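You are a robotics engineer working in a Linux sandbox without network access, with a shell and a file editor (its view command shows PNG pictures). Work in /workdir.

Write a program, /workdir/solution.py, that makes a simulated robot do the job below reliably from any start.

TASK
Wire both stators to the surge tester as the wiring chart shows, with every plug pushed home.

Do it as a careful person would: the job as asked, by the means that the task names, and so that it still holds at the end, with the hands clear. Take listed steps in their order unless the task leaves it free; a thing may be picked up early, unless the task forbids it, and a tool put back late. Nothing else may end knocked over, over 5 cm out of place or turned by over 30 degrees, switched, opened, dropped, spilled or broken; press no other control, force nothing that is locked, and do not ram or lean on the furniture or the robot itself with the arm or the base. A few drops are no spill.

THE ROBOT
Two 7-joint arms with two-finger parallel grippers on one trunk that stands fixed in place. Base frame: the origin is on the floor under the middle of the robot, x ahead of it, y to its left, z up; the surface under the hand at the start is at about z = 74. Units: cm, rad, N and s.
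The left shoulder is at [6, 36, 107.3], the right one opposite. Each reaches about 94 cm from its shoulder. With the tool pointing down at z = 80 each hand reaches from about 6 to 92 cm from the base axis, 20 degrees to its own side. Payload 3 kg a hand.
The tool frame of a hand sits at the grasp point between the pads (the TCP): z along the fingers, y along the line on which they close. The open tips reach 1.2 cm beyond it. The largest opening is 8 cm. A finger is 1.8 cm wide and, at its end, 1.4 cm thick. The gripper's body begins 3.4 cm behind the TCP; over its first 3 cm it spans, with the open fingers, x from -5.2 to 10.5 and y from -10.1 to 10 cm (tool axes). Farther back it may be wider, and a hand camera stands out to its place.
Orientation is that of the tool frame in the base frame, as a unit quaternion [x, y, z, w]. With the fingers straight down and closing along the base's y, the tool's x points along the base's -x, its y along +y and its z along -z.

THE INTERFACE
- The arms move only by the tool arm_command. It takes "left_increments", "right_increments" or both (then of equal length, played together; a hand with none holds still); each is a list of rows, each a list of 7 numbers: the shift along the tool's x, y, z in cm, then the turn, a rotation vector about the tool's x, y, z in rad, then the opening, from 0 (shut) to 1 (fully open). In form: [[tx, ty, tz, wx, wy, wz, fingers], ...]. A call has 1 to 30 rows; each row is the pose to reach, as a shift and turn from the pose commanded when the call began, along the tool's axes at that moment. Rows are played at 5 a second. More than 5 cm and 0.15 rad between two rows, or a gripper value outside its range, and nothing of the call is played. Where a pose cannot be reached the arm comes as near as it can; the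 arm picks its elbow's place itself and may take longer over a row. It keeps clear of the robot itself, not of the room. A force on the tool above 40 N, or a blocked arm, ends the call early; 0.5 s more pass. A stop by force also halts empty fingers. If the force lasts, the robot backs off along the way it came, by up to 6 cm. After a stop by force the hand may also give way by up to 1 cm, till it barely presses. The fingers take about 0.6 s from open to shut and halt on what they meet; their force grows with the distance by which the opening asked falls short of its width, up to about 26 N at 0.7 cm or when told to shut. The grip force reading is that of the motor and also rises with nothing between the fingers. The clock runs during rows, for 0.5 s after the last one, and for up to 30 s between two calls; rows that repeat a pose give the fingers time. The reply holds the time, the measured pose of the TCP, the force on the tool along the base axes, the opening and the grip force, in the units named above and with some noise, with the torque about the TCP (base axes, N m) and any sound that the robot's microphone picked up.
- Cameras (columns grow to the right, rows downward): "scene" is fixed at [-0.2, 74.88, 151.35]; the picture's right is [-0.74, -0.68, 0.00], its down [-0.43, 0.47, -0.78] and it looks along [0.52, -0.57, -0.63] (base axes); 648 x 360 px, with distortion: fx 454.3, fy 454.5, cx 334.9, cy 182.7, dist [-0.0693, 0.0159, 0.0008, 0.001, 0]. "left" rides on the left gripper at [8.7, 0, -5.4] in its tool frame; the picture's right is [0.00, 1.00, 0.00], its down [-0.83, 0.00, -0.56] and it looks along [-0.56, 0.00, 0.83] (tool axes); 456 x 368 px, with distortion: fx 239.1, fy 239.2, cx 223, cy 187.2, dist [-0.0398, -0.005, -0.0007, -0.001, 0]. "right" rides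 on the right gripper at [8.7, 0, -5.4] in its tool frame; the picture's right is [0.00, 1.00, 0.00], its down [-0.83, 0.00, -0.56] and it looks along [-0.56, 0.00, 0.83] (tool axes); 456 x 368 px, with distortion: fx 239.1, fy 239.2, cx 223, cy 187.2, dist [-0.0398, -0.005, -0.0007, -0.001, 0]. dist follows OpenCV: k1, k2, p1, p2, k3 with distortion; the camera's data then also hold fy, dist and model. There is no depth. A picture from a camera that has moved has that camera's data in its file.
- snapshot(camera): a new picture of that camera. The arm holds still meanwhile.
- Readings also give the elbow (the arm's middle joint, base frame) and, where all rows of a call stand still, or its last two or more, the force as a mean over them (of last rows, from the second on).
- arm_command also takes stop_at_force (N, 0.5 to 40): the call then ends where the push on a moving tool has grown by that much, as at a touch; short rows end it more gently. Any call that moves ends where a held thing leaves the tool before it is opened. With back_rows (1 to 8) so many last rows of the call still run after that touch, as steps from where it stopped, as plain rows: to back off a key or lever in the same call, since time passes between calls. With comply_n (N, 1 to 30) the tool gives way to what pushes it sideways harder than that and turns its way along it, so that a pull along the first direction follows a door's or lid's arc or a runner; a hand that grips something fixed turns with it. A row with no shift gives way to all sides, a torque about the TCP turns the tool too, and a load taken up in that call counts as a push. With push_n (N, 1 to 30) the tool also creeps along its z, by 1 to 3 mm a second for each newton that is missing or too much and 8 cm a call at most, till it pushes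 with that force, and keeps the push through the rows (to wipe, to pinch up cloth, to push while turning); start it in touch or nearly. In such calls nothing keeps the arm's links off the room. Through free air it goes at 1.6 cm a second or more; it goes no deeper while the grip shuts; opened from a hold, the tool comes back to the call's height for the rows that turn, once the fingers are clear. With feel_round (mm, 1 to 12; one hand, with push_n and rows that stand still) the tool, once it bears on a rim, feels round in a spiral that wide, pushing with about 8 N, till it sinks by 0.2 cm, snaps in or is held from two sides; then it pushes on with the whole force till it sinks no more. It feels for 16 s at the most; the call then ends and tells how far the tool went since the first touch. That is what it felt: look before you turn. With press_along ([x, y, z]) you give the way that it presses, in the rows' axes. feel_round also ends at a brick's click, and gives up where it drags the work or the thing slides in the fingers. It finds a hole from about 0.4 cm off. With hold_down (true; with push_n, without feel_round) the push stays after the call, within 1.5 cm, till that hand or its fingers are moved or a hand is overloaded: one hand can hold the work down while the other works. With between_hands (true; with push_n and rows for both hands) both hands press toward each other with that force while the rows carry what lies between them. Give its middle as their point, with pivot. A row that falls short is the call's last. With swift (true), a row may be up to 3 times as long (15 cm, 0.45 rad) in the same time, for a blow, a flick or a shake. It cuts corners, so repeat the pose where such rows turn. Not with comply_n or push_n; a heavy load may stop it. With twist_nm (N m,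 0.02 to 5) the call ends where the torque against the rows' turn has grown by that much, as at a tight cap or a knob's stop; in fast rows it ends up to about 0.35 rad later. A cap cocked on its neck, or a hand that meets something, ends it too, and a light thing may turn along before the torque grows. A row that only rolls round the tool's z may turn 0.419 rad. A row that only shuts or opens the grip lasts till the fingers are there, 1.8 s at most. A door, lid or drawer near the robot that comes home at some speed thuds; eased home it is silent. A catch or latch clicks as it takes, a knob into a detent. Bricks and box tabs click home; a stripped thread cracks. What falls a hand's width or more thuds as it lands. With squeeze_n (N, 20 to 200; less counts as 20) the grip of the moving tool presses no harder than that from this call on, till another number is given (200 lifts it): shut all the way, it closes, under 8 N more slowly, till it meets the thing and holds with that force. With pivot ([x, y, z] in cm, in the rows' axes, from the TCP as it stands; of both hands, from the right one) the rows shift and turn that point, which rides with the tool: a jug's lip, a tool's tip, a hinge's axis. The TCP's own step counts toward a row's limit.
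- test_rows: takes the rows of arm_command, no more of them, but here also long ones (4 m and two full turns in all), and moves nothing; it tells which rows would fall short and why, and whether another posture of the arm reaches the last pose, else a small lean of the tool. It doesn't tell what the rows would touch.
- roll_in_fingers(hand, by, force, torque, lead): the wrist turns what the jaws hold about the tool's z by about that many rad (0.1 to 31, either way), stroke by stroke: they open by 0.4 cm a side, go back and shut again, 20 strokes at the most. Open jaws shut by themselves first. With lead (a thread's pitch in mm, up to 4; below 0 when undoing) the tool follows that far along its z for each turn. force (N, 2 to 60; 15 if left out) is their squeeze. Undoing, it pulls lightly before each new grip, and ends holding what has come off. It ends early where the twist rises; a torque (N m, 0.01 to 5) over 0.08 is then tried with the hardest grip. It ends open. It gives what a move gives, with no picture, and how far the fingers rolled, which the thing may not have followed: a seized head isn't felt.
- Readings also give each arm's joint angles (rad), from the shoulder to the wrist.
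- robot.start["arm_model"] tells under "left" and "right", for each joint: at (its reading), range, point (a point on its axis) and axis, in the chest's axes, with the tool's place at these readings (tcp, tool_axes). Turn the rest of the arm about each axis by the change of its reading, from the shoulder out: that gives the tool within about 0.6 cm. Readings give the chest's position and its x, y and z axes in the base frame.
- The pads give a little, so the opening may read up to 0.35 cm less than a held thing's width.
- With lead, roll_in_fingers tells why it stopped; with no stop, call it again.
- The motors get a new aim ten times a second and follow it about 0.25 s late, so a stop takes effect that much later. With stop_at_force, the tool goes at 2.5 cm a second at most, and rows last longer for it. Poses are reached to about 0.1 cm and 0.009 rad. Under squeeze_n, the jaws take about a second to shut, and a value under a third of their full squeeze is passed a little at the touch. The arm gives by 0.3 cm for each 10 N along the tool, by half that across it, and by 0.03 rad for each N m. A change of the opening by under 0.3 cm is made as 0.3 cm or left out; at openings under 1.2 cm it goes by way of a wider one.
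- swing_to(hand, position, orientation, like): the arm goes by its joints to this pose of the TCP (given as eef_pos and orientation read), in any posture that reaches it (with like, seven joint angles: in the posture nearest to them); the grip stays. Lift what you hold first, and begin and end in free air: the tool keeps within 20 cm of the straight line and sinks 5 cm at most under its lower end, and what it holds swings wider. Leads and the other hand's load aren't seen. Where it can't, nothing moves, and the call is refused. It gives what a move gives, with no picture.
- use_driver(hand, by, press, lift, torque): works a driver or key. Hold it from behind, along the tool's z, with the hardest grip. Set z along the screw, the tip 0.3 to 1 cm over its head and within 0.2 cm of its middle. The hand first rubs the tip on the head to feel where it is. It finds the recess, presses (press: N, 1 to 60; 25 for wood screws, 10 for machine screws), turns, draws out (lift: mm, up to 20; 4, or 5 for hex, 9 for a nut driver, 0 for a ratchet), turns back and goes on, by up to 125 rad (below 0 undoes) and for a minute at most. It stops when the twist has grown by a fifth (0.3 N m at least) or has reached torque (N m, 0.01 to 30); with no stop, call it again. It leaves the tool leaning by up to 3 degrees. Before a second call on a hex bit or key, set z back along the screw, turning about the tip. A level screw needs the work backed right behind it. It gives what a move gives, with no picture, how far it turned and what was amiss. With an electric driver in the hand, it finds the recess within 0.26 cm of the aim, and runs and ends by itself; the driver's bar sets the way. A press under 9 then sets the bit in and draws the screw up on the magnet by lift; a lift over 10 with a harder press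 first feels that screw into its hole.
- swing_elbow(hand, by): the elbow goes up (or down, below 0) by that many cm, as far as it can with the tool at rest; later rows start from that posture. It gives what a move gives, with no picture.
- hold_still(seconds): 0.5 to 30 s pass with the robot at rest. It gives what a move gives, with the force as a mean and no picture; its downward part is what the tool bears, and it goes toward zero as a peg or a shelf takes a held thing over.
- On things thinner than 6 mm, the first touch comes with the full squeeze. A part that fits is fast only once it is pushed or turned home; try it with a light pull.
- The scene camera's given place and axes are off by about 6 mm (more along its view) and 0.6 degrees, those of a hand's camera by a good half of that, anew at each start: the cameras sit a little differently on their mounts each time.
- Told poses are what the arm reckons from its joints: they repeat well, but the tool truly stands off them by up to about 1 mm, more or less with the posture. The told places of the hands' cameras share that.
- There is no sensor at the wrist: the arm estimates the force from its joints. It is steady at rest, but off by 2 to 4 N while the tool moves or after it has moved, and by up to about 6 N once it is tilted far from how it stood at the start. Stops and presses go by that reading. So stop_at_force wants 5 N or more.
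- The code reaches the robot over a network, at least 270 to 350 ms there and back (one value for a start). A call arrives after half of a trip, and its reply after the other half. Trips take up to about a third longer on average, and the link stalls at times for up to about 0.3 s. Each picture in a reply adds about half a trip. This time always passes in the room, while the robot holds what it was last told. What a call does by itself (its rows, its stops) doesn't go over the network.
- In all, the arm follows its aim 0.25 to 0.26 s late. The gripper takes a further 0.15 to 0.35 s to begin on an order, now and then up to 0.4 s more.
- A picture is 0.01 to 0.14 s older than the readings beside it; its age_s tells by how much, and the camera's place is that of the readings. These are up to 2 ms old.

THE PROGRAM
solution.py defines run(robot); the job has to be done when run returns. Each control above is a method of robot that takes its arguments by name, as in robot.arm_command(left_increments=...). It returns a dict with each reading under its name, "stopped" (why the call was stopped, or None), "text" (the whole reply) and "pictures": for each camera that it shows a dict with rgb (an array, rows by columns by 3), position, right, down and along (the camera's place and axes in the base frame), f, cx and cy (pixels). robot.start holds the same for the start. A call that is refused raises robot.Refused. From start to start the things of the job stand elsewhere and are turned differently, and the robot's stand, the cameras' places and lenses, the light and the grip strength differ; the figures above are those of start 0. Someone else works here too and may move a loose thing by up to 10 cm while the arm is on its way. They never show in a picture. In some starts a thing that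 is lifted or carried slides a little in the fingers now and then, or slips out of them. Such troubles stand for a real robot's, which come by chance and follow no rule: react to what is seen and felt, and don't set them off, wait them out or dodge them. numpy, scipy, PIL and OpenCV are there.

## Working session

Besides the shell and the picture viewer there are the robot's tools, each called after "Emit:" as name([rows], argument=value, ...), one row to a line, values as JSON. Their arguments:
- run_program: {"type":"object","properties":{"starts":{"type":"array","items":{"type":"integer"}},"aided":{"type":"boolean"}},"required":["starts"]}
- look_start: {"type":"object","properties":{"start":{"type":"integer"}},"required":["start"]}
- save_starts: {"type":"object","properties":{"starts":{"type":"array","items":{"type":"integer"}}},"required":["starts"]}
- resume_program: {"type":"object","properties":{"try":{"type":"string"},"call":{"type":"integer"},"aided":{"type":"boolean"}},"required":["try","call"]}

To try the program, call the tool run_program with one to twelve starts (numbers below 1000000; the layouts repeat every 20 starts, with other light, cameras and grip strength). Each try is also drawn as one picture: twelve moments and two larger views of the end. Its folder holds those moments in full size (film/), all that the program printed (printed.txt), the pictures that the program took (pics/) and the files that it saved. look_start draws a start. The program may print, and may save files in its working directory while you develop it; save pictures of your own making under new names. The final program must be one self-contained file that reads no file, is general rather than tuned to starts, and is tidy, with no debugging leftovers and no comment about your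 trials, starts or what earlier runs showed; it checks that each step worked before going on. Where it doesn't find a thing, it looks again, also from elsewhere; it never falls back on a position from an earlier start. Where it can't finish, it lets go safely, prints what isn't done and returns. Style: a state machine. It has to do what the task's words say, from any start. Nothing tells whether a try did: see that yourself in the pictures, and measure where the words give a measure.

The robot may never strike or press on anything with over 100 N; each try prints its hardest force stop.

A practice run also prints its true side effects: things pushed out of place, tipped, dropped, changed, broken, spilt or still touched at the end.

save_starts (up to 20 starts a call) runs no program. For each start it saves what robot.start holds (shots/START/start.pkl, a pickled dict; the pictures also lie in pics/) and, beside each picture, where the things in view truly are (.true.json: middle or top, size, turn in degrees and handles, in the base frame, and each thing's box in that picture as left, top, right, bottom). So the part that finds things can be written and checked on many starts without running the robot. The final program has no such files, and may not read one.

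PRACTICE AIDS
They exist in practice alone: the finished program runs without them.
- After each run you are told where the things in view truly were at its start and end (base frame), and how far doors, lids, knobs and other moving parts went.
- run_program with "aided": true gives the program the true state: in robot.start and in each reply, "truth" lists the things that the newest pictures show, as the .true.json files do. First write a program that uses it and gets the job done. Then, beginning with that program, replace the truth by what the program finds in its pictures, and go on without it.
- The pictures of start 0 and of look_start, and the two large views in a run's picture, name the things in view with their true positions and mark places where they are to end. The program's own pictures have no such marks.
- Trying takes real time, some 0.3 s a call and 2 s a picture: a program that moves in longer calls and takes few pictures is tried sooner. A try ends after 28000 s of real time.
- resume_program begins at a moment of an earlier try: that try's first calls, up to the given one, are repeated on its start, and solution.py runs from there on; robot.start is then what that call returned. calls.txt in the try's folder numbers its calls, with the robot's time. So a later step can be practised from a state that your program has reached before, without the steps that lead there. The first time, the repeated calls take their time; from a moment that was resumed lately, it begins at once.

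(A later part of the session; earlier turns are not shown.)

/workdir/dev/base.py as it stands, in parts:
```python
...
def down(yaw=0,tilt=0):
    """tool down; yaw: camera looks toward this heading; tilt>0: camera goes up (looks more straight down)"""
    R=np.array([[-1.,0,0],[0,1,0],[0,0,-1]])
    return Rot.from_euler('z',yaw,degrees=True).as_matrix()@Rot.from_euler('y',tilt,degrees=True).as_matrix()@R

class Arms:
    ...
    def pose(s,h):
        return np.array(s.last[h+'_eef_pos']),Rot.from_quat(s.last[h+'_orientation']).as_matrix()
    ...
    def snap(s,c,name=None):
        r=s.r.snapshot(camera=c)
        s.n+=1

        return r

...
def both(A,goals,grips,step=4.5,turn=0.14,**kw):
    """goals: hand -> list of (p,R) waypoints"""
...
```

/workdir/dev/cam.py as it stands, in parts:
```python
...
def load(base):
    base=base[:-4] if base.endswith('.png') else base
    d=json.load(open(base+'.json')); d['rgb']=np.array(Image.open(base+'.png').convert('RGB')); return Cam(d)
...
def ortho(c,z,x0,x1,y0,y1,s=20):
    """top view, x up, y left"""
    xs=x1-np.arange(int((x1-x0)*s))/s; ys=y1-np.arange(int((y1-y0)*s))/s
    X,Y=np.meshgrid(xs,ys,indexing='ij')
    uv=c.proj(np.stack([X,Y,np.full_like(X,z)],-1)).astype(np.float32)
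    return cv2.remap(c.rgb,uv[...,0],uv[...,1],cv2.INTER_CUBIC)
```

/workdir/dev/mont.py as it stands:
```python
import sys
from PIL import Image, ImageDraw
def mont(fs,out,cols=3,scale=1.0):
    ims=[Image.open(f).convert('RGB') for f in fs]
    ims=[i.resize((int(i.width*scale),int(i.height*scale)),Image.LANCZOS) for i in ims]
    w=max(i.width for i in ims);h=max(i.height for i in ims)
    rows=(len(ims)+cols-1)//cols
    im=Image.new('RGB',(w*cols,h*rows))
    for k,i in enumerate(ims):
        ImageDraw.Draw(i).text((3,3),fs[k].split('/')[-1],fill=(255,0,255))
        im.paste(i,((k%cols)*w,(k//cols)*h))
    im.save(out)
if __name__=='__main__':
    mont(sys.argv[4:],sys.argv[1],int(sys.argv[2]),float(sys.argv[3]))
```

View /tmp/a.png

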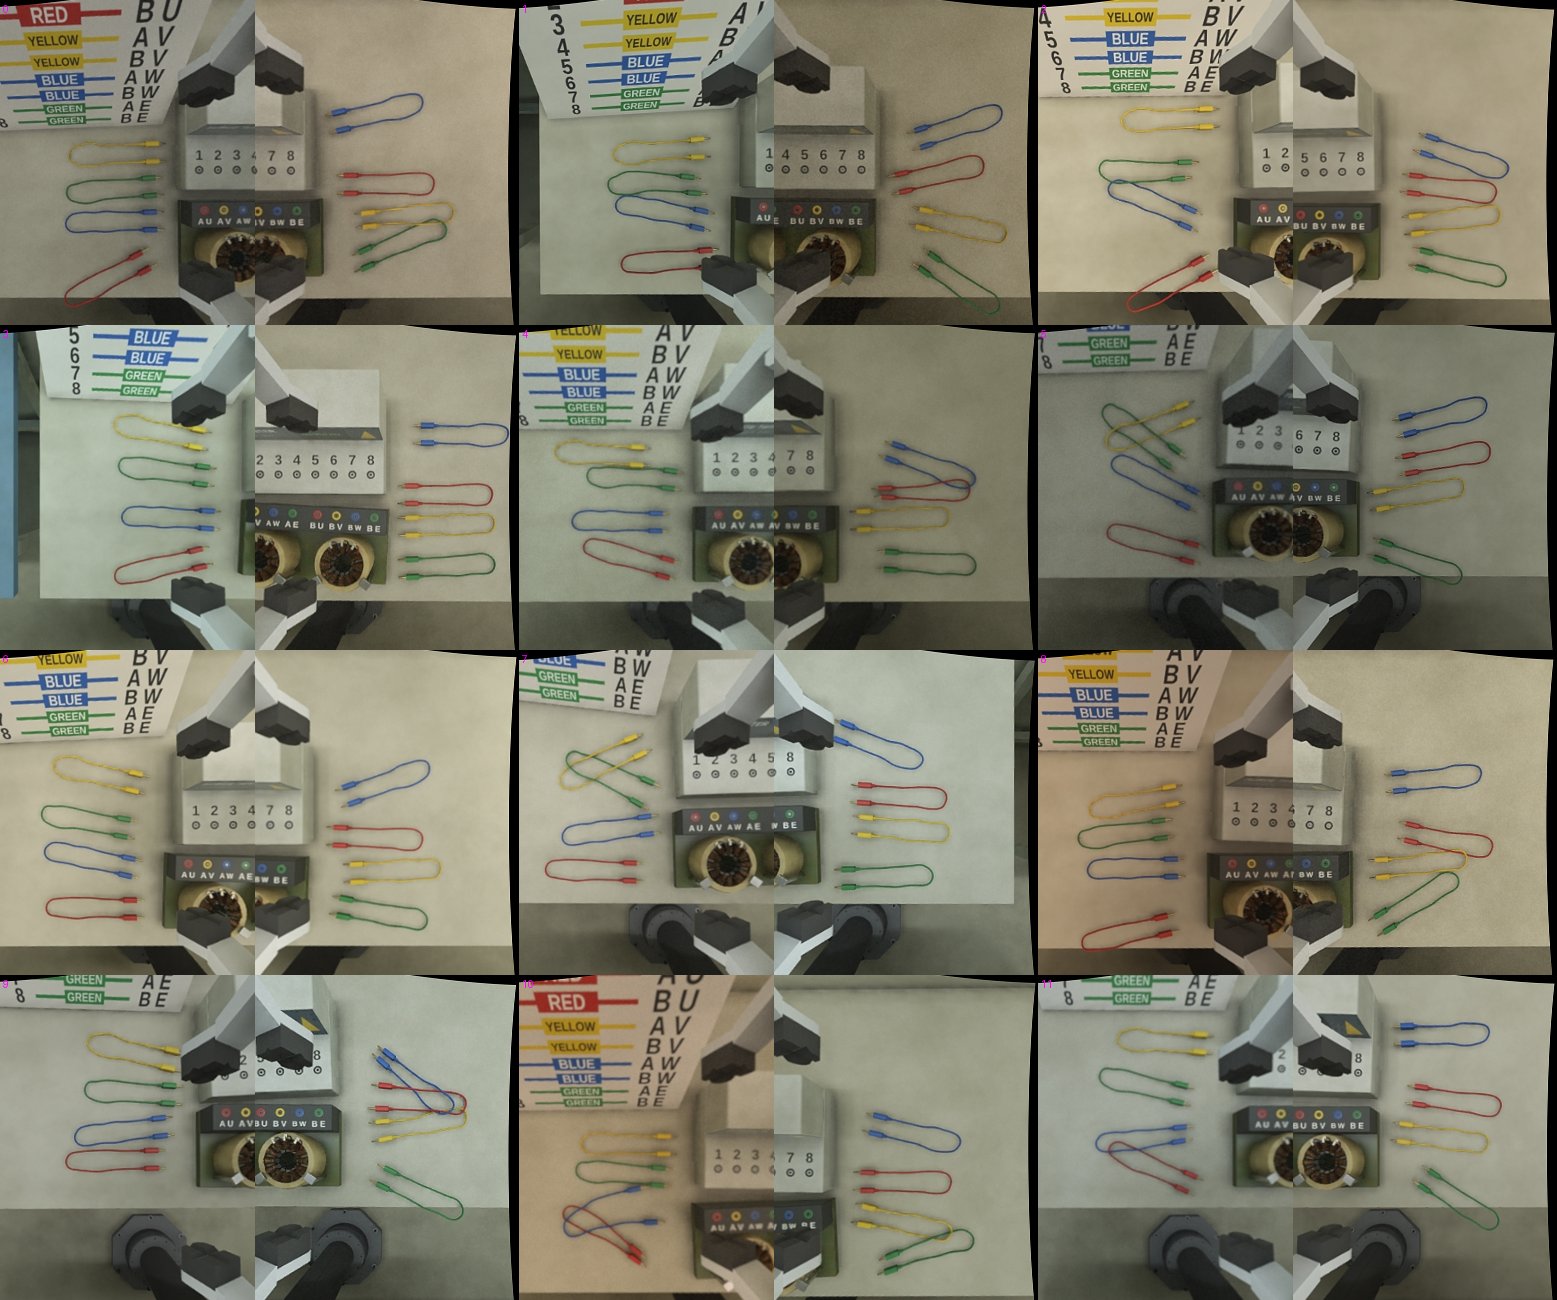

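View /tmp/b.png

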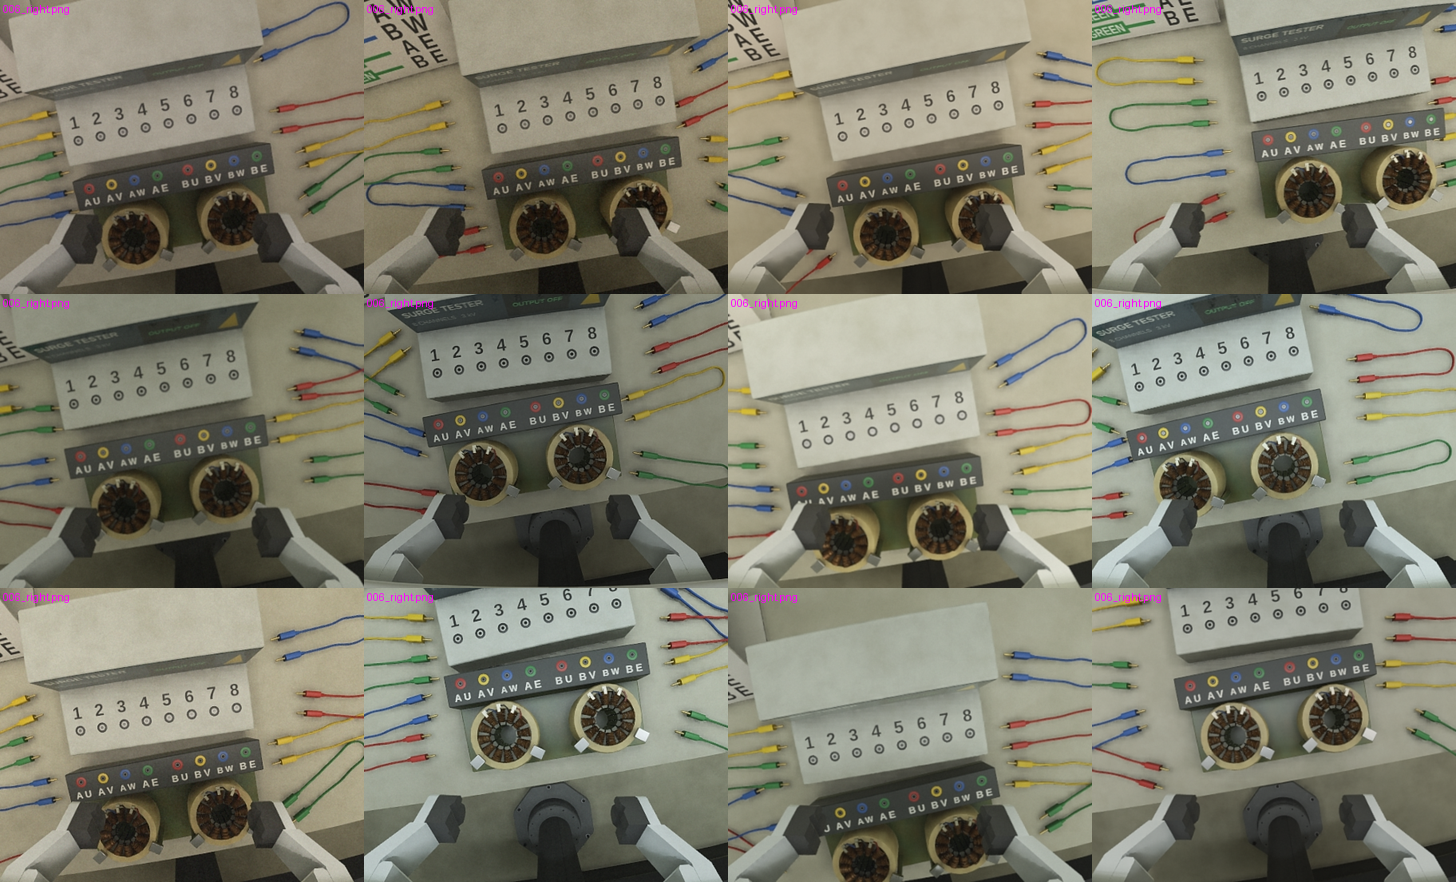

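```bash
cd /workdir; cat > dev/kin.py <<'EOF'
import numpy as np, pickle
from scipy.spatial.transform import Rotation as Rot
from scipy.optimize import least_squares
M=pickle.load(open('/workdir/shots/0/start.pkl','rb'))['arm_model']
def fk(h,q,allp=False):
    m=M[h]; R=np.eye(3); t=np.zeros(3); pts=[]
    for i in range(7):
        p=np.array(m['point'][i]); pts.append(R@p+t)
        Q=Rot.from_rotvec(np.array(m['axis'][i])*(q[i]-m['at'][i])).as_matrix()
        t=t+R@(p-Q@p); R=R@Q
    p=R@np.array(m['tcp'])+t+[0,0,107.3]; T=R@np.array(m['tool_axes']).T
    return (p,T,np.array(pts)+[0,0,107.3]) if allp else (p,T)
def ik(h,p,R,q0=None):
    m=M[h]; rg=np.array(m['range']); q0=np.clip(np.array(m['at'] if q0 is None else q0),rg[:,0]+1e-3,rg[:,1]-1e-3)
    def f(q):
        a,T=fk(h,q); return np.r_[a-p,30*Rot.from_matrix(T.T@R).as_rotvec(),0.03*(q-q0)]
    s=least_squares(f,q0,bounds=(rg[:,0],rg[:,1]))
    return s.x,np.linalg.norm(s.fun[:6])
EOF
cat > /tmp/t.py <<'EOF'
import sys; sys.path.insert(0,'dev')
from kin import *; from base import *
np.set_printoptions(precision=2,suppress=True)
print(fk('right',[0.175, -0.04, -0.314, 2.456, 1.457, 1.655, -2.416]))
for tilt in(30,):
  R=down(180,-tilt); print(R)
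  R=down(180,tilt); print(R)
  for p in ([76,14,82],[76,20,82],[79,16,82],[76,20,95],[47,14,83],[47,-20,83],[52,26,90],[52,-26,90],[52,-12,124],[52,12,124]):
    q,e=ik('right',np.array(p,float),R,[0.5,0.4,0,1.8,0,1.2,-2.5]); print(p,q,round(e,2))
for p in ([86,-28,75.3],[82,-18,75.3],[33,-29,75.3]):
    for yaw,t in((90,0),(120,0),(60,0),(90,-15)):
        q,e=ik('right',np.array(p,float),down(yaw,t),[0.2,0.6,0,1.8,0,1.2,-1.3]); print(p,yaw,t,q,round(e,2))
EOF
python3 /tmp/t.py
cat dev/base.py > solution.py; cat >> solution.py <<'EOF'
def run(robot):
    A=Arms(robot)
    g={'left':0.3,'right':0.3}
    both(A,{'left':[([56,35,108],down(-90,25))],'right':[([58,-35,108],down(90,25))]},g)
    for h,s in(('right',-1),('left',1)):
        for p,yaw,t in [((50,0,102),175,30),((50,7*s,88),180,30),((50,-7*s,88),180,30),((55,0,90),180,0),((55,3*s,94),90,10),((52,0,94),130,55),((55,0,92),20,10)]:
            both(A,{h:[(p,down(-s*yaw,t))]},g); A.snap(h)
        both(A,{h:[([56,35*s,108],down(-90*s,25))]},g)
    # fine steps
    h='right'
    both(A,{h:[([55,-10,90],down(150,30)),([55,-5,90],down(180,30))]},g)
    for d in ([0,0,0],[0,.05,0],[0,.05,0],[0,.05,0],[0,-.05,0],[0,-.05,0],[0,-.05,0],[.1,0,0],[.1,0,0],[-.1,0,0],[-.1,0,0],[0,0,0]):
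        p,R=A.pose(h)
        A.last=robot.arm_command(right_increments=[list(R.T@d)+[0,0,0,.3]])
        print(d,(A.pose(h)[0]-p).round(2),A.last['right_eef_pos'],A.last['right_orientation'])
EOF
```

```text
(array([ 50.02, -20.73, 109.26]), array([[-0.01, -1.  , -0.  ],
       [ 0.  , -0.  ,  1.  ],
       [-1.  ,  0.01,  0.  ]]))
[[ 0.87 -0.   -0.5 ]
 [-0.   -1.    0.  ]
 [-0.5   0.   -0.87]]
[[ 0.87 -0.    0.5 ]
 [-0.   -1.   -0.  ]
 [ 0.5   0.   -0.87]]
[76, 14, 82] [ 0.76  1.25 -0.21  0.86 -0.23  0.65 -2.25] 0.0
[76, 20, 82] [ 0.83  1.48 -0.39  0.47  0.    0.81 -2.28] 2.2
[79, 16, 82] [ 0.76  1.48 -0.37  0.47  0.    0.79 -2.34] 1.94
[76, 20, 95] [ 0.83  1.3  -0.38  0.47  0.    0.98 -2.34] 1.53
[47, 14, 83] [ 1.39  0.65 -0.5   2.02 -0.54  0.29 -1.63] 0.0
[47, -20, 83] [-0.08  0.23  0.35  2.53 -2.14  0.23 -0.81] 0.0
[52, 26, 90] [ 1.15  0.78 -0.21  1.46 -0.48  0.68 -1.78] 0.0
[52, -26, 90] [ 0.17  0.09 -0.13  2.53 -1.75  0.01 -1.36] 0.0
[52, -12, 124] [ 0.47 -0.39  0.07  2.2  -0.3   0.89 -2.46] 0.0
[52, 12, 124] [ 0.77  0.13  0.15  1.6  -0.48  1.12 -2.08] 0.0
[86, -28, 75.3] 90 0 [ 0.1   1.47 -0.    0.47  0.    1.19 -1.47] 0.47
[86, -28, 75.3] 120 0 [ 0.1   1.47 -0.    0.47  0.    1.19 -1.99] 0.46
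[86, -28, 75.3] 60 0 [ 0.1   1.47 -0.    0.47  0.    1.19 -0.95] 0.47
[86, -28, 75.3] 90 -15 [-0.03  1.49  0.26  0.47  0.    1.18 -1.58] 0.27
[82, -18, 75.3] 90 0 [ 0.23  1.24  0.01  0.91 -0.01  1.   -1.33] 0.0
[82, -18, 75.3] 120 0 [ 0.19  1.24  0.08  0.91 -0.09  1.   -1.83] 0.0
[82, -18, 75.3] 60 0 [ 0.26  1.24 -0.06  0.91  0.06  1.   -0.84] 0.0
[82, -18, 75.3] 90 -15 [ 0.1   1.2   0.16  1.    0.14  0.9  -1.51] 0.0
[33, -29, 75.3] 90 0 [ 0.03  0.34 -0.09  2.81 -1.56 -0.03 -0.07] 0.0
[33, -29, 75.3] 120 0 [ 0.01  0.34 -0.07  2.81 -1.56 -0.02 -0.59] 0.0
[33, -29, 75.3] 60 0 [ 0.19  0.29  0.13  3.    0.24 -0.16 -0.97] 0.0
[33, -29, 75.3] 90 -15 [ 0.47  0.28 -0.08  2.81  1.74  0.27 -2.92] 0.0
```

Emit:
run_program(starts=[0])

```text
start 0: the program ran to its end; ended at 65 s after 44 calls; force stops 0; side effects: none; picture: runs/006_start0/film.png
truly, at the start (base frame, cm): red test lead middle [33.2, 33.9, 74.3]; red plug middle [36.8, 22.9, 74.6], turned 128.0 degrees; red plug middle [40.3, 24.7, 74.6], turned 133.0 degrees; red test lead middle [56.0, -35.0, 74.3]; red plug middle [54.0, -23.6, 74.6], turned 92.0 degrees; red plug middle [58.1, -23.6, 74.6], turned 93.0 degrees; yellow test lead middle [49.2, -39.1, 74.3]; yellow plug middle [46.7, -27.8, 74.6], turned 154.0 degrees; yellow plug middle [49.7, -27.5, 74.6], turned 97.0 degrees; yellow test lead middle [63.1, 32.5, 74.3]; yellow plug middle [61.3, 21.0, 74.6], turned 96.0 degrees; yellow plug middle [65.3, 21.1, 74.6], turned 88.0 degrees; blue test lead middle [72.8, -32.7, 74.3]; blue plug middle [68.2, -22.0, 74.6], turned 97.0 degrees; blue plug middle [72.1, -21.1, 74.6], turned 108.0 degrees; blue test lead middle [47.6, 33.0, 74.3]
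truly, at the end (base frame, cm): red test lead middle [33.2, 33.9, 74.3]; red plug middle [36.8, 22.9, 74.6], turned 128.0 degrees; red plug middle [40.3, 24.7, 74.6], turned 133.0 degrees; red test lead middle [56.0, -35.0, 74.3]; red plug middle [54.0, -23.6, 74.6], turned 92.0 degrees; red plug middle [58.1, -23.6, 74.6], turned 93.0 degrees; yellow test lead middle [49.2, -39.1, 74.3]; yellow plug middle [46.7, -27.8, 74.6], turned 154.0 degrees; yellow plug middle [49.7, -27.5, 74.6], turned 97.0 degrees; yellow test lead middle [63.1, 32.5, 74.3]; yellow plug middle [61.3, 21.0, 74.6], turned 96.0 degrees; yellow plug middle [65.3, 21.1, 74.6], turned 88.0 degrees; blue test lead middle [72.8, -32.7, 74.3]; blue plug middle [68.2, -22.0, 74.6], turned 97.0 degrees; blue plug middle [72.1, -21.1, 74.6], turned 108.0 degrees; blue test lead middle [47.6, 33.0, 74.3]
[0, 0, 0] [ 0.   -0.02  0.03] [54.94, -5.05, 89.94] [0.965, 0.002, 0.261, 0.0]
[0, 0.05, 0] [0.01 0.07 0.  ] [54.95, -4.98, 89.94] [0.965, 0.002, 0.261, 0.0]
[0, 0.05, 0] [0.01 0.   0.01] [54.96, -4.98, 89.95] [0.965, 0.002, 0.261, 0.0]
[0, 0.05, 0] [0.04 0.15 0.01] [55.0, -4.83, 89.96] [0.965, 0.002, 0.261, 0.0]
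[0, -0.05, 0] [-0.12 -0.08 -0.03] [54.88, -4.91, 89.93] [0.965, 0.002, 0.261, 0.0]
[0, -0.05, 0] [ 0.09 -0.09  0.01] [54.97, -5.0, 89.94] [0.965, 0.002, 0.261, 0.0]
[0, -0.05, 0] [-0.01  0.   -0.01] [54.96, -5.0, 89.93] [0.965, 0.002, 0.261, 0.0]
[0.1, 0, 0] [ 0.08 -0.06  0.02] [55.04, -5.06, 89.95] [0.965, 0.002, 0.261, 0.0]
[0.1, 0, 0] [ 0.12 -0.01  0.02] [55.16, -5.07, 89.97] [0.965, 0.002, 0.262, 0.0]
[-0.1, 0, 0] [-0.13  0.01 -0.02] [55.03, -5.06, 89.95] [0.965, 0.002, 0.261, 0.0]
[-0.1, 0, 0] [-0.08  0.08  0.  ] [54.95, -4.98, 89.95] [0.965, 0.002, 0.261, 0.0]
[0, 0, 0] [0.01 0.   0.01] [54.96, -4.98, 89.96] [0.965, 0.002, 0.261, 0.0]
```

```bash
cd /workdir; python3 dev/mont.py /tmp/a.png 4 0.8 $(ls runs/006_start0/pics/*right.png | tail -7); cat > /tmp/t.py <<'EOF'
import sys,glob; sys.path.insert(0,'dev')
from cam import *
fs=sorted(glob.glob('runs/006_start0/pics/*right.png'))
c=load(fs[2])
Image.fromarray(ortho(c,80,48,63,-16,0,50)).save('/tmp/b.png')
EOF
python3 /tmp/t.py
```

```text
(no output)
```

View /tmp/a.png

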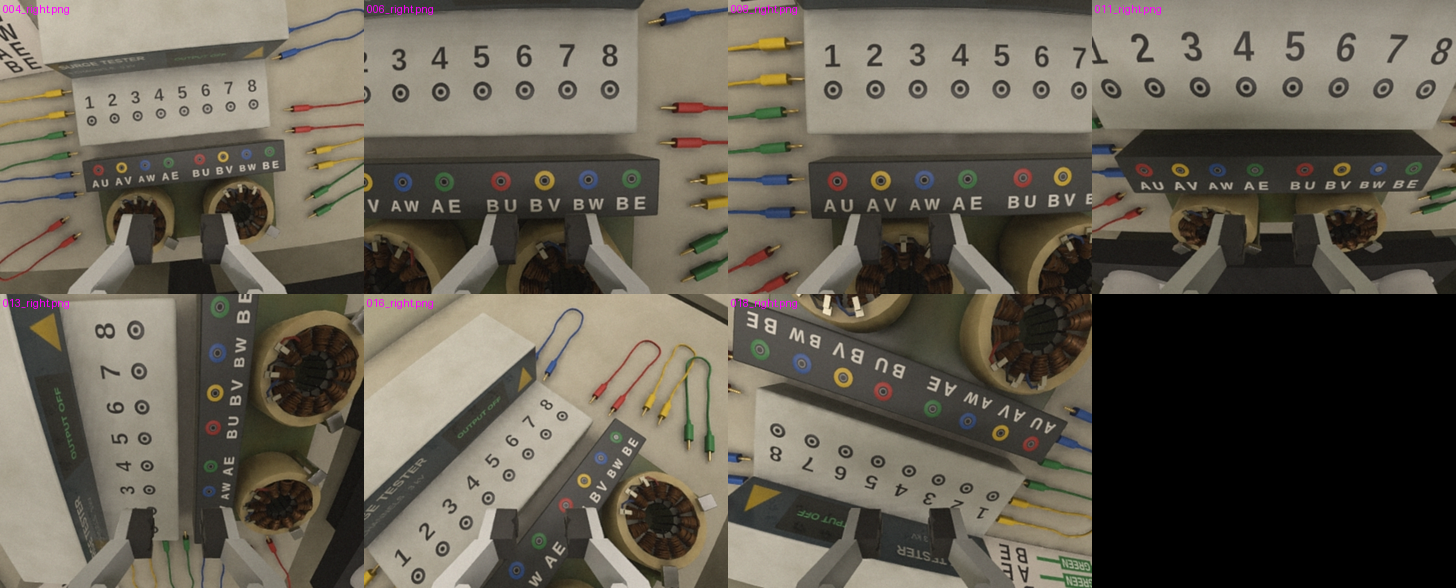

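View /tmp/b.png

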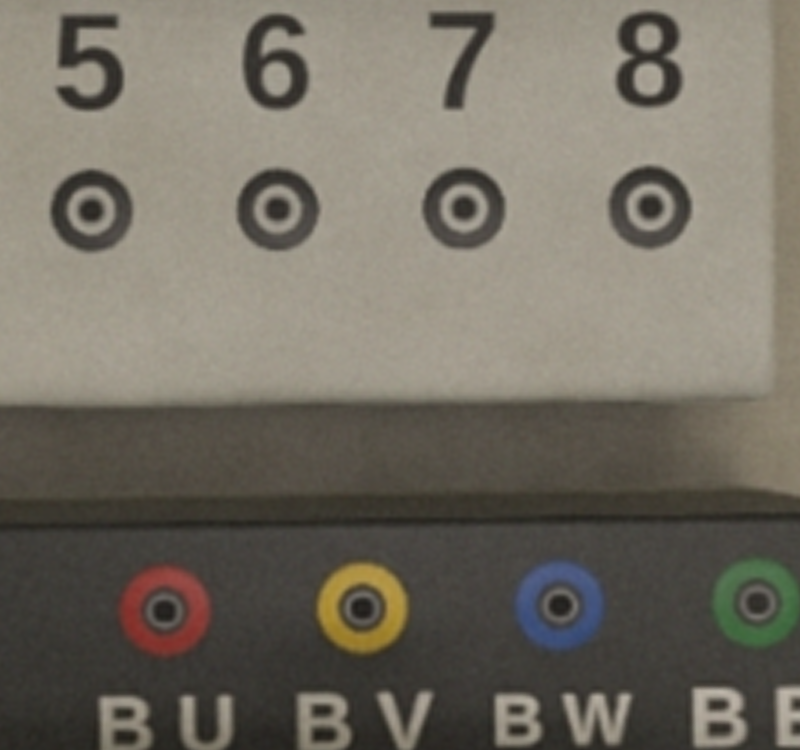

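```bash
mkdir -p /workdir/dev/parts; cd /workdir; cat > dev/parts/10_head.py <<'EOF'
"""Wire two stators to the surge tester as the wiring chart shows."""
import cv2
import numpy as np
from scipy import ndimage
from scipy.optimize import least_squares
from scipy.spatial.transform import Rotation

UP = np.array([0.0, 0.0, 1.0])
HANDS = ("left", "right")
SIDE = {"left": 1, "right": -1}
OTHER = {"left": "right", "right": "left"}
COLOURS = ("red", "yellow", "blue", "green")

TABLE_Z = 74.0
# Sockets from left to right: their names, their places along the row and the row's height over the table.
SOCKETS = {"tester": tuple("12345678"), "fixture": ("AU", "AV", "AW", "AE", "BU", "BV", "BW", "BE")}
ALONG_ROW = {"tester": 3.8 * (3.5 - np.arange(8)),
             "fixture": np.array([13.9, 10.1, 6.3, 2.5, -2.5, -6.3, -10.1, -13.9])}
ROW_HEIGHT = {"tester": 5.1, "fixture": 6.2}
RING_RADII = {"tester": (0.47, 0.85), "fixture": (0.46, 0.9)}


def unit(v):
    v = np.asarray(v, float)
    return v / np.linalg.norm(v)


def turn(vector):
    return Rotation.from_rotvec(vector).as_matrix()


def heading(angle):
    return np.array([np.cos(angle), np.sin(angle), 0.0])


def pointing(yaw, lean=0.0):
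    """Tool axes with the fingers down. The camera looks toward the heading yaw and is raised by lean (degrees)."""
    return Rotation.from_euler("ZY", [yaw, lean], degrees=True).as_matrix() @ np.diag([-1.0, 1.0, -1.0])
EOF
cat > dev/parts/20_camera.py <<'EOF'


# ---------------------------------------------------------------- cameras

class View:
    """A picture with its camera. mount_error is the camera's shift and turn on its mount, in its own axes."""

    def __init__(self, picture, hand=None, mount_error=np.zeros(6)):
        self.hand = hand
        self.rgb = np.asarray(picture["rgb"], np.float32)
        u, _, vt = np.linalg.svd(np.column_stack([picture["right"], picture["down"], picture["along"]]))
        self.told = np.array(picture["position"], float), u @ vt
        self.focal = np.array([picture["f"], picture.get("fy", picture["f"])])
        self.centre = np.array([picture["cx"], picture["cy"]])
        self.dist = np.array(picture.get("dist", np.zeros(5)), float)
        self.correct(mount_error)

    def correct(self, mount_error):
        position, axes = self.told
        self.position, self.axes = position + axes @ mount_error[:3], axes @ turn(mount_error[3:])

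    def project(self, points):
        """Pixels of points in the base frame; points out of the field of view go far outside the picture."""
        local = (np.asarray(points, float) - self.position) @ self.axes
        depth = np.maximum(local[..., 2], 1e-3)
        x, y = local[..., 0] / depth, local[..., 1] / depth
        r2 = np.minimum(x * x + y * y, 2.5)
        k1, k2, p1, p2, k3 = self.dist
        gain = 1 + r2 * (k1 + r2 * (k2 + r2 * k3))
        u = x * gain + 2 * p1 * x * y + p2 * (r2 + 2 * x * x)
        v = y * gain + p1 * (r2 + 2 * y * y) + 2 * p2 * x * y
        return np.clip(np.stack([u, v], -1) * self.focal + self.centre, -5000, 5000)

    def ray(self, pixels):
        pixels = np.asarray(pixels, float)
        matrix = np.array([[self.focal[0], 0, self.centre[0]], [0, self.focal[1], self.centre[1]], [0, 0, 1]])
        flat = cv2.undistortPoints(pixels.reshape(-1, 1, 2), matrix, self.dist).reshape(-1, 2)
        rays = np.c_[flat, np.ones(len(flat))] @ self.axes.T
        return (rays / np.linalg.norm(rays, axis=1)[:, None]).reshape(pixels.shape[:-1] + (3,))

    def at_height(self, pixels, z):
        rays = self.ray(pixels)
        return self.position + rays * ((z - self.position[2]) / rays[..., 2])[..., None]

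    def sees(self, points, margin=3):
        pixels = self.project(points)
        return np.all((pixels > margin) & (pixels < np.array(self.rgb.shape[1::-1]) - 1 - margin), axis=-1)

    def sample(self, points, image=None):
        """The picture's values at a two-dimensional array of points."""
        pixels = self.project(points).astype(np.float32)
        return cv2.remap(self.rgb if image is None else image, pixels[..., 0], pixels[..., 1], cv2.INTER_LINEAR)


def level_grid(centre, half_x, half_y, step):
    """Points of a level rectangle, indexed by x, then y."""
    nx, ny = int(round(half_x / step)), int(round(half_y / step))
    x, y = np.meshgrid(np.arange(-nx, nx + 1) * step, np.arange(-ny, ny + 1) * step, indexing="ij")
    return np.asarray(centre, float) + np.stack([x, y, np.zeros_like(x)], -1)
EOF
cat > dev/parts/30_sockets.py <<'EOF'


# ---------------------------------------------------------------- sockets

RING_TINT = {"dark": (-1, -1, -1), "red": (1, -1, 0), "yellow": (0.5, 0.5, -1), "blue": (-1, 0, 1), "green": (-1, 1, 0)}


def socket_places(row, pose):
    """The eight sockets of a row whose pose is x, y, z and yaw."""
    return pose[:3] + ALONG_ROW[row][:, None] * heading(pose[3] + np.pi / 2)


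def ring_tint(row, index):
    return "dark" if row == "tester" else COLOURS[index % 4]


def ring_match(image, row, tint, step):
    """How much a view from above looks like a socket's ring around each of its points, from -1 to 1."""
    inner, outer = RING_RADII[row]
    radius = np.linalg.norm(level_grid(np.zeros(3), 1.3, 1.3, step), axis=-1)
    soft = max(step, 0.12)
    ring = np.clip((outer - radius) / soft + 0.5, 0, 1) * np.clip((radius - inner) / soft + 0.5, 0, 1)
    weight = ((radius < 1.3) & (radius > 0.3)).astype(np.float32)
    ring = ((ring - (ring * weight).sum() / weight.sum()) * weight).astype(np.float32)
    value = image @ np.float32(RING_TINT[tint])
    total = cv2.filter2D(value, -1, weight)
    spread = cv2.filter2D(value * value, -1, weight) - total * total / weight.sum()
    return cv2.filter2D(value, -1, ring) / np.sqrt((np.maximum(spread, 0) + 9 * weight.sum()) * (ring * ring).sum())


def search_row(view, row):
    """The best fitting pose of a row of sockets anywhere in a picture, and how well it fits."""
    step = 0.15
    z = TABLE_Z + ROW_HEIGHT[row]
    grid = level_grid(view.at_height(view.centre, z), 30, 36, step)
    image = view.sample(grid)
    match = {tint: cv2.dilate(ring_match(image, row, tint, step), np.ones((3, 3))) * view.sees(grid, 8)
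             for tint in {ring_tint(row, k) for k in range(8)}}
    best = (-1.0, None)
    for yaw in np.radians(np.arange(-45, 45.1, 0.75)):
        score = 0
        for k, offset in enumerate(socket_places(row, np.array([0, 0, 0, yaw]))):
            shift = np.float32([[1, 0, -round(offset[1] / step)], [0, 1, -round(offset[0] / step)]])
            score = score + cv2.warpAffine(match[ring_tint(row, k)], shift, grid.shape[1::-1], flags=cv2.INTER_NEAREST)
        peak = np.unravel_index(np.argmax(score), score.shape)
        if score[peak] / 8 > best[0]:
            best = (score[peak] / 8, np.r_[grid[peak], yaw])
    return best[1], best[0]


def find_rings(view, row, pose, reach, least=0.78):
    """The pixels of those rings of a row that show within reach of their expected places, by socket index."""
    step, found = 0.06, {}
    for k, place in enumerate(socket_places(row, pose)):
        if not view.sees(level_grid(place, 1.3, 1.3, 1.3)).all():
            continue
        grid = level_grid(place, reach + 1.4, reach + 1.4, step)
        match = ring_match(view.sample(grid), row, ring_tint(row, k), step)
        near = np.linalg.norm(grid - place, axis=-1) <= reach
        i, j = np.unravel_index(np.argmax(np.where(near, match, -1)), match.shape)
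        if match[i, j] >= max(least, match[i - 1:i + 2, j - 1:j + 2].max()):
            shift = [0.5 * (a - c) / (a - 2 * b + c) for a, b, c in (match[i - 1:i + 2, j], match[i, j - 1:j + 2])]
            found[k] = view.project(grid[i, j] + step * np.r_[shift, 0])
    return found
EOF
cat > dev/lib.py <<'EOF'
import glob,json,numpy as np
from PIL import Image, ImageDraw
src=''.join(open(f).read() for f in sorted(glob.glob('/workdir/dev/parts/*.py')))
exec(compile(src,'parts','exec'))
def pic(f):
    f=f[:-4] if f.endswith('.png') else f
    d=json.load(open(f+'.json')); d['rgb']=np.array(Image.open(f+'.png').convert('RGB')); return d
np.set_printoptions(precision=3,suppress=True,linewidth=160)
EOF
cat > /tmp/t.py <<'EOF'
import sys,time; sys.path.insert(0,'dev')
from lib import *
for s in range(12):
    v=View(pic(sorted(glob.glob(f'runs/005_start{s}/pics/*right.png'))[-1])); t=time.time()
    a,sa=search_row(v,'tester'); b,sb=search_row(v,'fixture')
    A,B=socket_places('tester',a),socket_places('fixture',b)
    print(s,a,round(sa,2),b,round(sb,2),'D',(A-B)[[0,7],0].round(1),len(find_rings(v,'tester',a,.8)),len(find_rings(v,'fixture',b,.8)),round(time.time()-t,1))
views=[View(pic(f),f.split('_')[-1][:-4]) for f in sorted(glob.glob('runs/006_start0/pics/*.png'))[3:]]
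rows={r:search_row(views[0],r)[0] for r in SOCKETS}
obs=[]
for i,v in enumerate(views):
    for r in rows:
        for k,uv in find_rings(v,r,rows[r],1.2).items(): obs.append((i,r=='fixture',k,uv))
print(len(obs))
for hands in (['left'],['right'],['left','right']):
    def res(x,raw=False):
        P=x[12:60].reshape(2,8,3); out=[]
        for i,v in enumerate(views):
            v.correct(x[:6] if v.hand=='left' else x[6:12])
        for i,r,k,uv in obs:
            if views[i].hand in hands: out.append(views[i].project(P[int(r),k])-uv)
        if raw: return np.array(out)
        return np.r_[np.ravel(out)/0.4,x[:12]/np.tile([.3,.3,.3,.006,.006,.006],2)]
    x0=np.r_[np.zeros(12),np.ravel([socket_places(r,rows[r]) for r in rows])]
    s=least_squares(res,x0,loss='soft_l1'); x=s.x
    print(hands,x[:12],'rms',res(x,True).std())
    P=x[12:].reshape(2,8,3)
    for r in range(2): print(P[r].mean(0),P[r][:,2],np.linalg.norm(np.diff(P[r],axis=0),axis=1))
r=res(x,True); ii=np.array([o[0] for o in obs])
for i in range(len(views)): print(i,(ii==i).sum(),r[ii==i].mean(0),r[ii==i].std(0))
EOF
python3 /tmp/t.py
```

```text
0 [58.863  0.248 79.1    0.   ] 0.9 [50.845 -0.815 80.2    0.013] 0.91 D [8.2 7.8] 8 8 0.7
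1 [59.131 -9.833 79.1   -0.013] 0.93 [51.265 -8.499 80.2   -0.026] 0.91 D [7.7 8.1] 8 8 0.6
2 [58.864 -5.937 79.1    0.013] 0.94 [50.54  -5.049 80.2   -0.013] 0.91 D [8.  8.7] 8 8 0.6
3 [ 63.605 -15.596  79.1    -0.013] 0.93 [ 55.585 -15.763  80.2    -0.065] 0.91 D [7.3 8.8] 8 8 0.6
4 [64.053  0.153 79.1   -0.013] 0.94 [55.134 -0.312 80.2   -0.013] 0.91 D [8.9 8.9] 8 8 0.7
5 [68.608 -0.134 79.1   -0.052] 0.91 [60.584  0.295 80.2   -0.013] 0.88 D [8.5 7.5] 8 8 0.7
6 [57.617  0.857 79.1   -0.013] 0.96 [49.448  2.344 80.2   -0.039] 0.91 D [7.8 8.5] 8 8 0.7
7 [68.424  4.389 79.1    0.026] 0.93 [59.798  4.521 80.2    0.026] 0.92 D [8.6 8.6] 8 8 0.7
8 [58.152  0.267 79.1   -0.039] 0.94 [50.275  0.853 80.2    0.   ] 0.91 D [8.4 7.4] 8 8 0.7
9 [73.692 -4.977 79.1    0.039] 0.92 [65.361 -4.99  80.2   -0.013] 0.92 D [7.6 9. ] 8 8 0.6
10 [53.614  0.408 79.1   -0.026] 0.94 [44.691  0.543 80.2    0.052] 0.8 D [10.   7.8] 8 7 0.6
11 [74.227 -5.48  79.1   -0.039] 0.93 [65.154 -5.042 80.2   -0.013] 0.91 D [9.4 8.7] 8 8 0.6
191
['left'] [-0.032  0.148  0.109  0.     0.001  0.003 -0.     0.    -0.     0.    -0.    -0.   ] rms 0.10044306056633982
[59.056  0.032 78.926] [78.982 78.929 78.916 78.916 78.919 78.917 78.91  78.917] [3.786 3.8   3.799 3.802 3.802 3.805 3.792]
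[51.105 -1.035 79.921] [79.935 79.927 79.916 79.916 79.916 79.915 79.92  79.923] [3.796 3.8   3.804 5.001 3.797 3.801 3.799]
['right'] [ 0.     0.     0.     0.     0.     0.     0.051 -0.28   0.533 -0.004  0.002  0.006] rms 0.12906889077173425
[59.069  0.063 79.1  ] [79.143 79.133 79.101 79.095 79.091 79.087 79.08  79.07 ] [3.785 3.79  3.796 3.801 3.8   3.802 3.803]
[51.117 -1.007 80.088] [80.102 80.099 80.091 80.092 80.085 80.083 80.068 80.079] [3.797 3.801 3.801 5.006 3.801 3.804 3.792]
['left', 'right'] [-0.043  0.2    0.036  0.002  0.001  0.002  0.069 -0.306  0.6   -0.005  0.002  0.005] rms 0.2541926670836797
[59.061  0.051 79.022] [79.068 79.032 79.016 79.013 79.011 79.012 79.011 79.016] [3.785 3.796 3.797 3.801 3.798 3.8   3.791]
[51.111 -1.023 80.016] [80.031 80.023 80.017 80.017 80.01  80.011 80.012 80.007] [3.794 3.798 3.801 5.    3.797 3.798 3.804]
0 16 [0.224 0.117] [0.086 0.066]
1 12 [0.038 0.183] [0.125 0.057]
2 13 [-0.077  0.3  ] [0.069 0.073]
3 16 [ 0.106 -0.31 ] [0.085 0.112]
4 11 [ 0.174 -0.125] [0.06  0.073]
5 12 [-0.048  0.276] [0.106 0.074]
6 16 [-0.41  -0.325] [0.153 0.096]
7 16 [0.044 0.085] [0.1   0.036]
8 13 [ 0.079 -0.158] [0.087 0.069]
9 12 [-0.171 -0.363] [0.128 0.062]
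10 15 [-0.201  0.352] [0.076 0.067]
11 11 [0.146 0.015] [0.053 0.087]
12 12 [-0.084 -0.571] [0.043 0.153]
13 16 [0.213 0.302] [0.101 0.076]
```

```bash
cd /workdir; sed -i 's/ROW_HEIGHT = .*/ROW_HEIGHT = {"tester": 5.0, "fixture": 6.0}/' dev/parts/10_head.py; cat > /tmp/t.py <<'EOF'
import sys,time; sys.path.insert(0,'dev')
from lib import *
pts=[]
canvas=np.zeros((900,900,3),np.float32); cnt=np.zeros((900,900))
for s in range(12):
    fs=sorted(glob.glob(f'runs/005_start{s}/pics/*.png'))[3:]
    v=View(pic(fs[-1])); a,_=search_row(v,'tester')
    deck=np.median(v.sample(level_grid(a[:3]-[2,0,0],.5,10,.25)).reshape(-1,3),0)
    r=View(pic([f for f in fs if 'right' in f][0]))
    tab=r.sample(level_grid([a[0],a[1]-32,74],15,12,.1)).reshape(-1,3); t=np.median(tab,0)
    print(s,deck,deck/deck.mean(),t,t/t.mean())
    q=np.log((tab+4)/(t+4)); u=q[:,0]-q[:,1]; w=(q[:,0]+q[:,1])/2-q[:,2]
    i=np.clip((450-w*200).astype(int),0,899); j=np.clip((450+u*200).astype(int),0,899)
    canvas[i,j]=tab*1.4
im=Image.fromarray(np.clip(canvas,0,255).astype(np.uint8)); d=ImageDraw.Draw(im)
for k in np.arange(-2,2.1,.5):
    d.text((450+k*200,885),str(k)); d.text((0,450-k*200),str(k))
a=Image.open('runs/002_start0/pics/022_right.png').crop((165,205,295,310)).resize((650,525),Image.BICUBIC)
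b=Image.open('runs/004_start0/pics/047_right.png').crop((175,205,265,280)).resize((450,375),Image.BICUBIC)
o=Image.new('RGB',(1550,900)); o.paste(im,(0,0)); o.paste(a,(900,0)); o.paste(b,(900,525)); o.save('/tmp/a.png')
EOF
python3 /tmp/t.py
```

```text
0 [162.844 156.039 142.289] [1.059 1.015 0.926] [153.852 141.959 120.325] [1.109 1.023 0.867]
1 [159.512 152.75  133.012] [1.075 1.029 0.896] [134.492 124.425  99.963] [1.124 1.04  0.836]
2 [186.875 180.473 160.268] [1.063 1.026 0.911] [159.854 148.877 123.527] [1.109 1.033 0.857]
3 [191.406 191.99  177.562] [1.024 1.027 0.95 ] [166.699 162.624 141.   ] [1.063 1.037 0.899]
4 [145.016 146.852 130.25 ] [1.031 1.044 0.926] [124.844 121.756  99.993] [1.081 1.054 0.866]
5 [141.062 146.536 136.822] [0.997 1.036 0.967] [123.117 123.576 107.18 ] [1.044 1.048 0.909]
6 [197.977 197.838 181.85 ] [1.028 1.027 0.944] [179.    173.875 150.   ] [1.068 1.037 0.895]
7 [188.    199.527 193.508] [0.971 1.03  0.999] [171.219 176.527 162.5  ] [1.007 1.038 0.955]
8 [188.633 185.086 166.906] [1.047 1.027 0.926] [162.125 153.183 127.672] [1.098 1.037 0.865]
9 [182.119 193.    186.125] [0.973 1.032 0.995] [168.363 174.406 159.195] [1.006 1.042 0.951]
10 [158.883 164.32  151.152] [1.005 1.039 0.956] [150.125 150.198 129.875] [1.047 1.047 0.906]
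11 [171.062 174.844 164.5  ] [1.005 1.028 0.967] [165.    163.844 146.986] [1.04  1.033 0.927]
```

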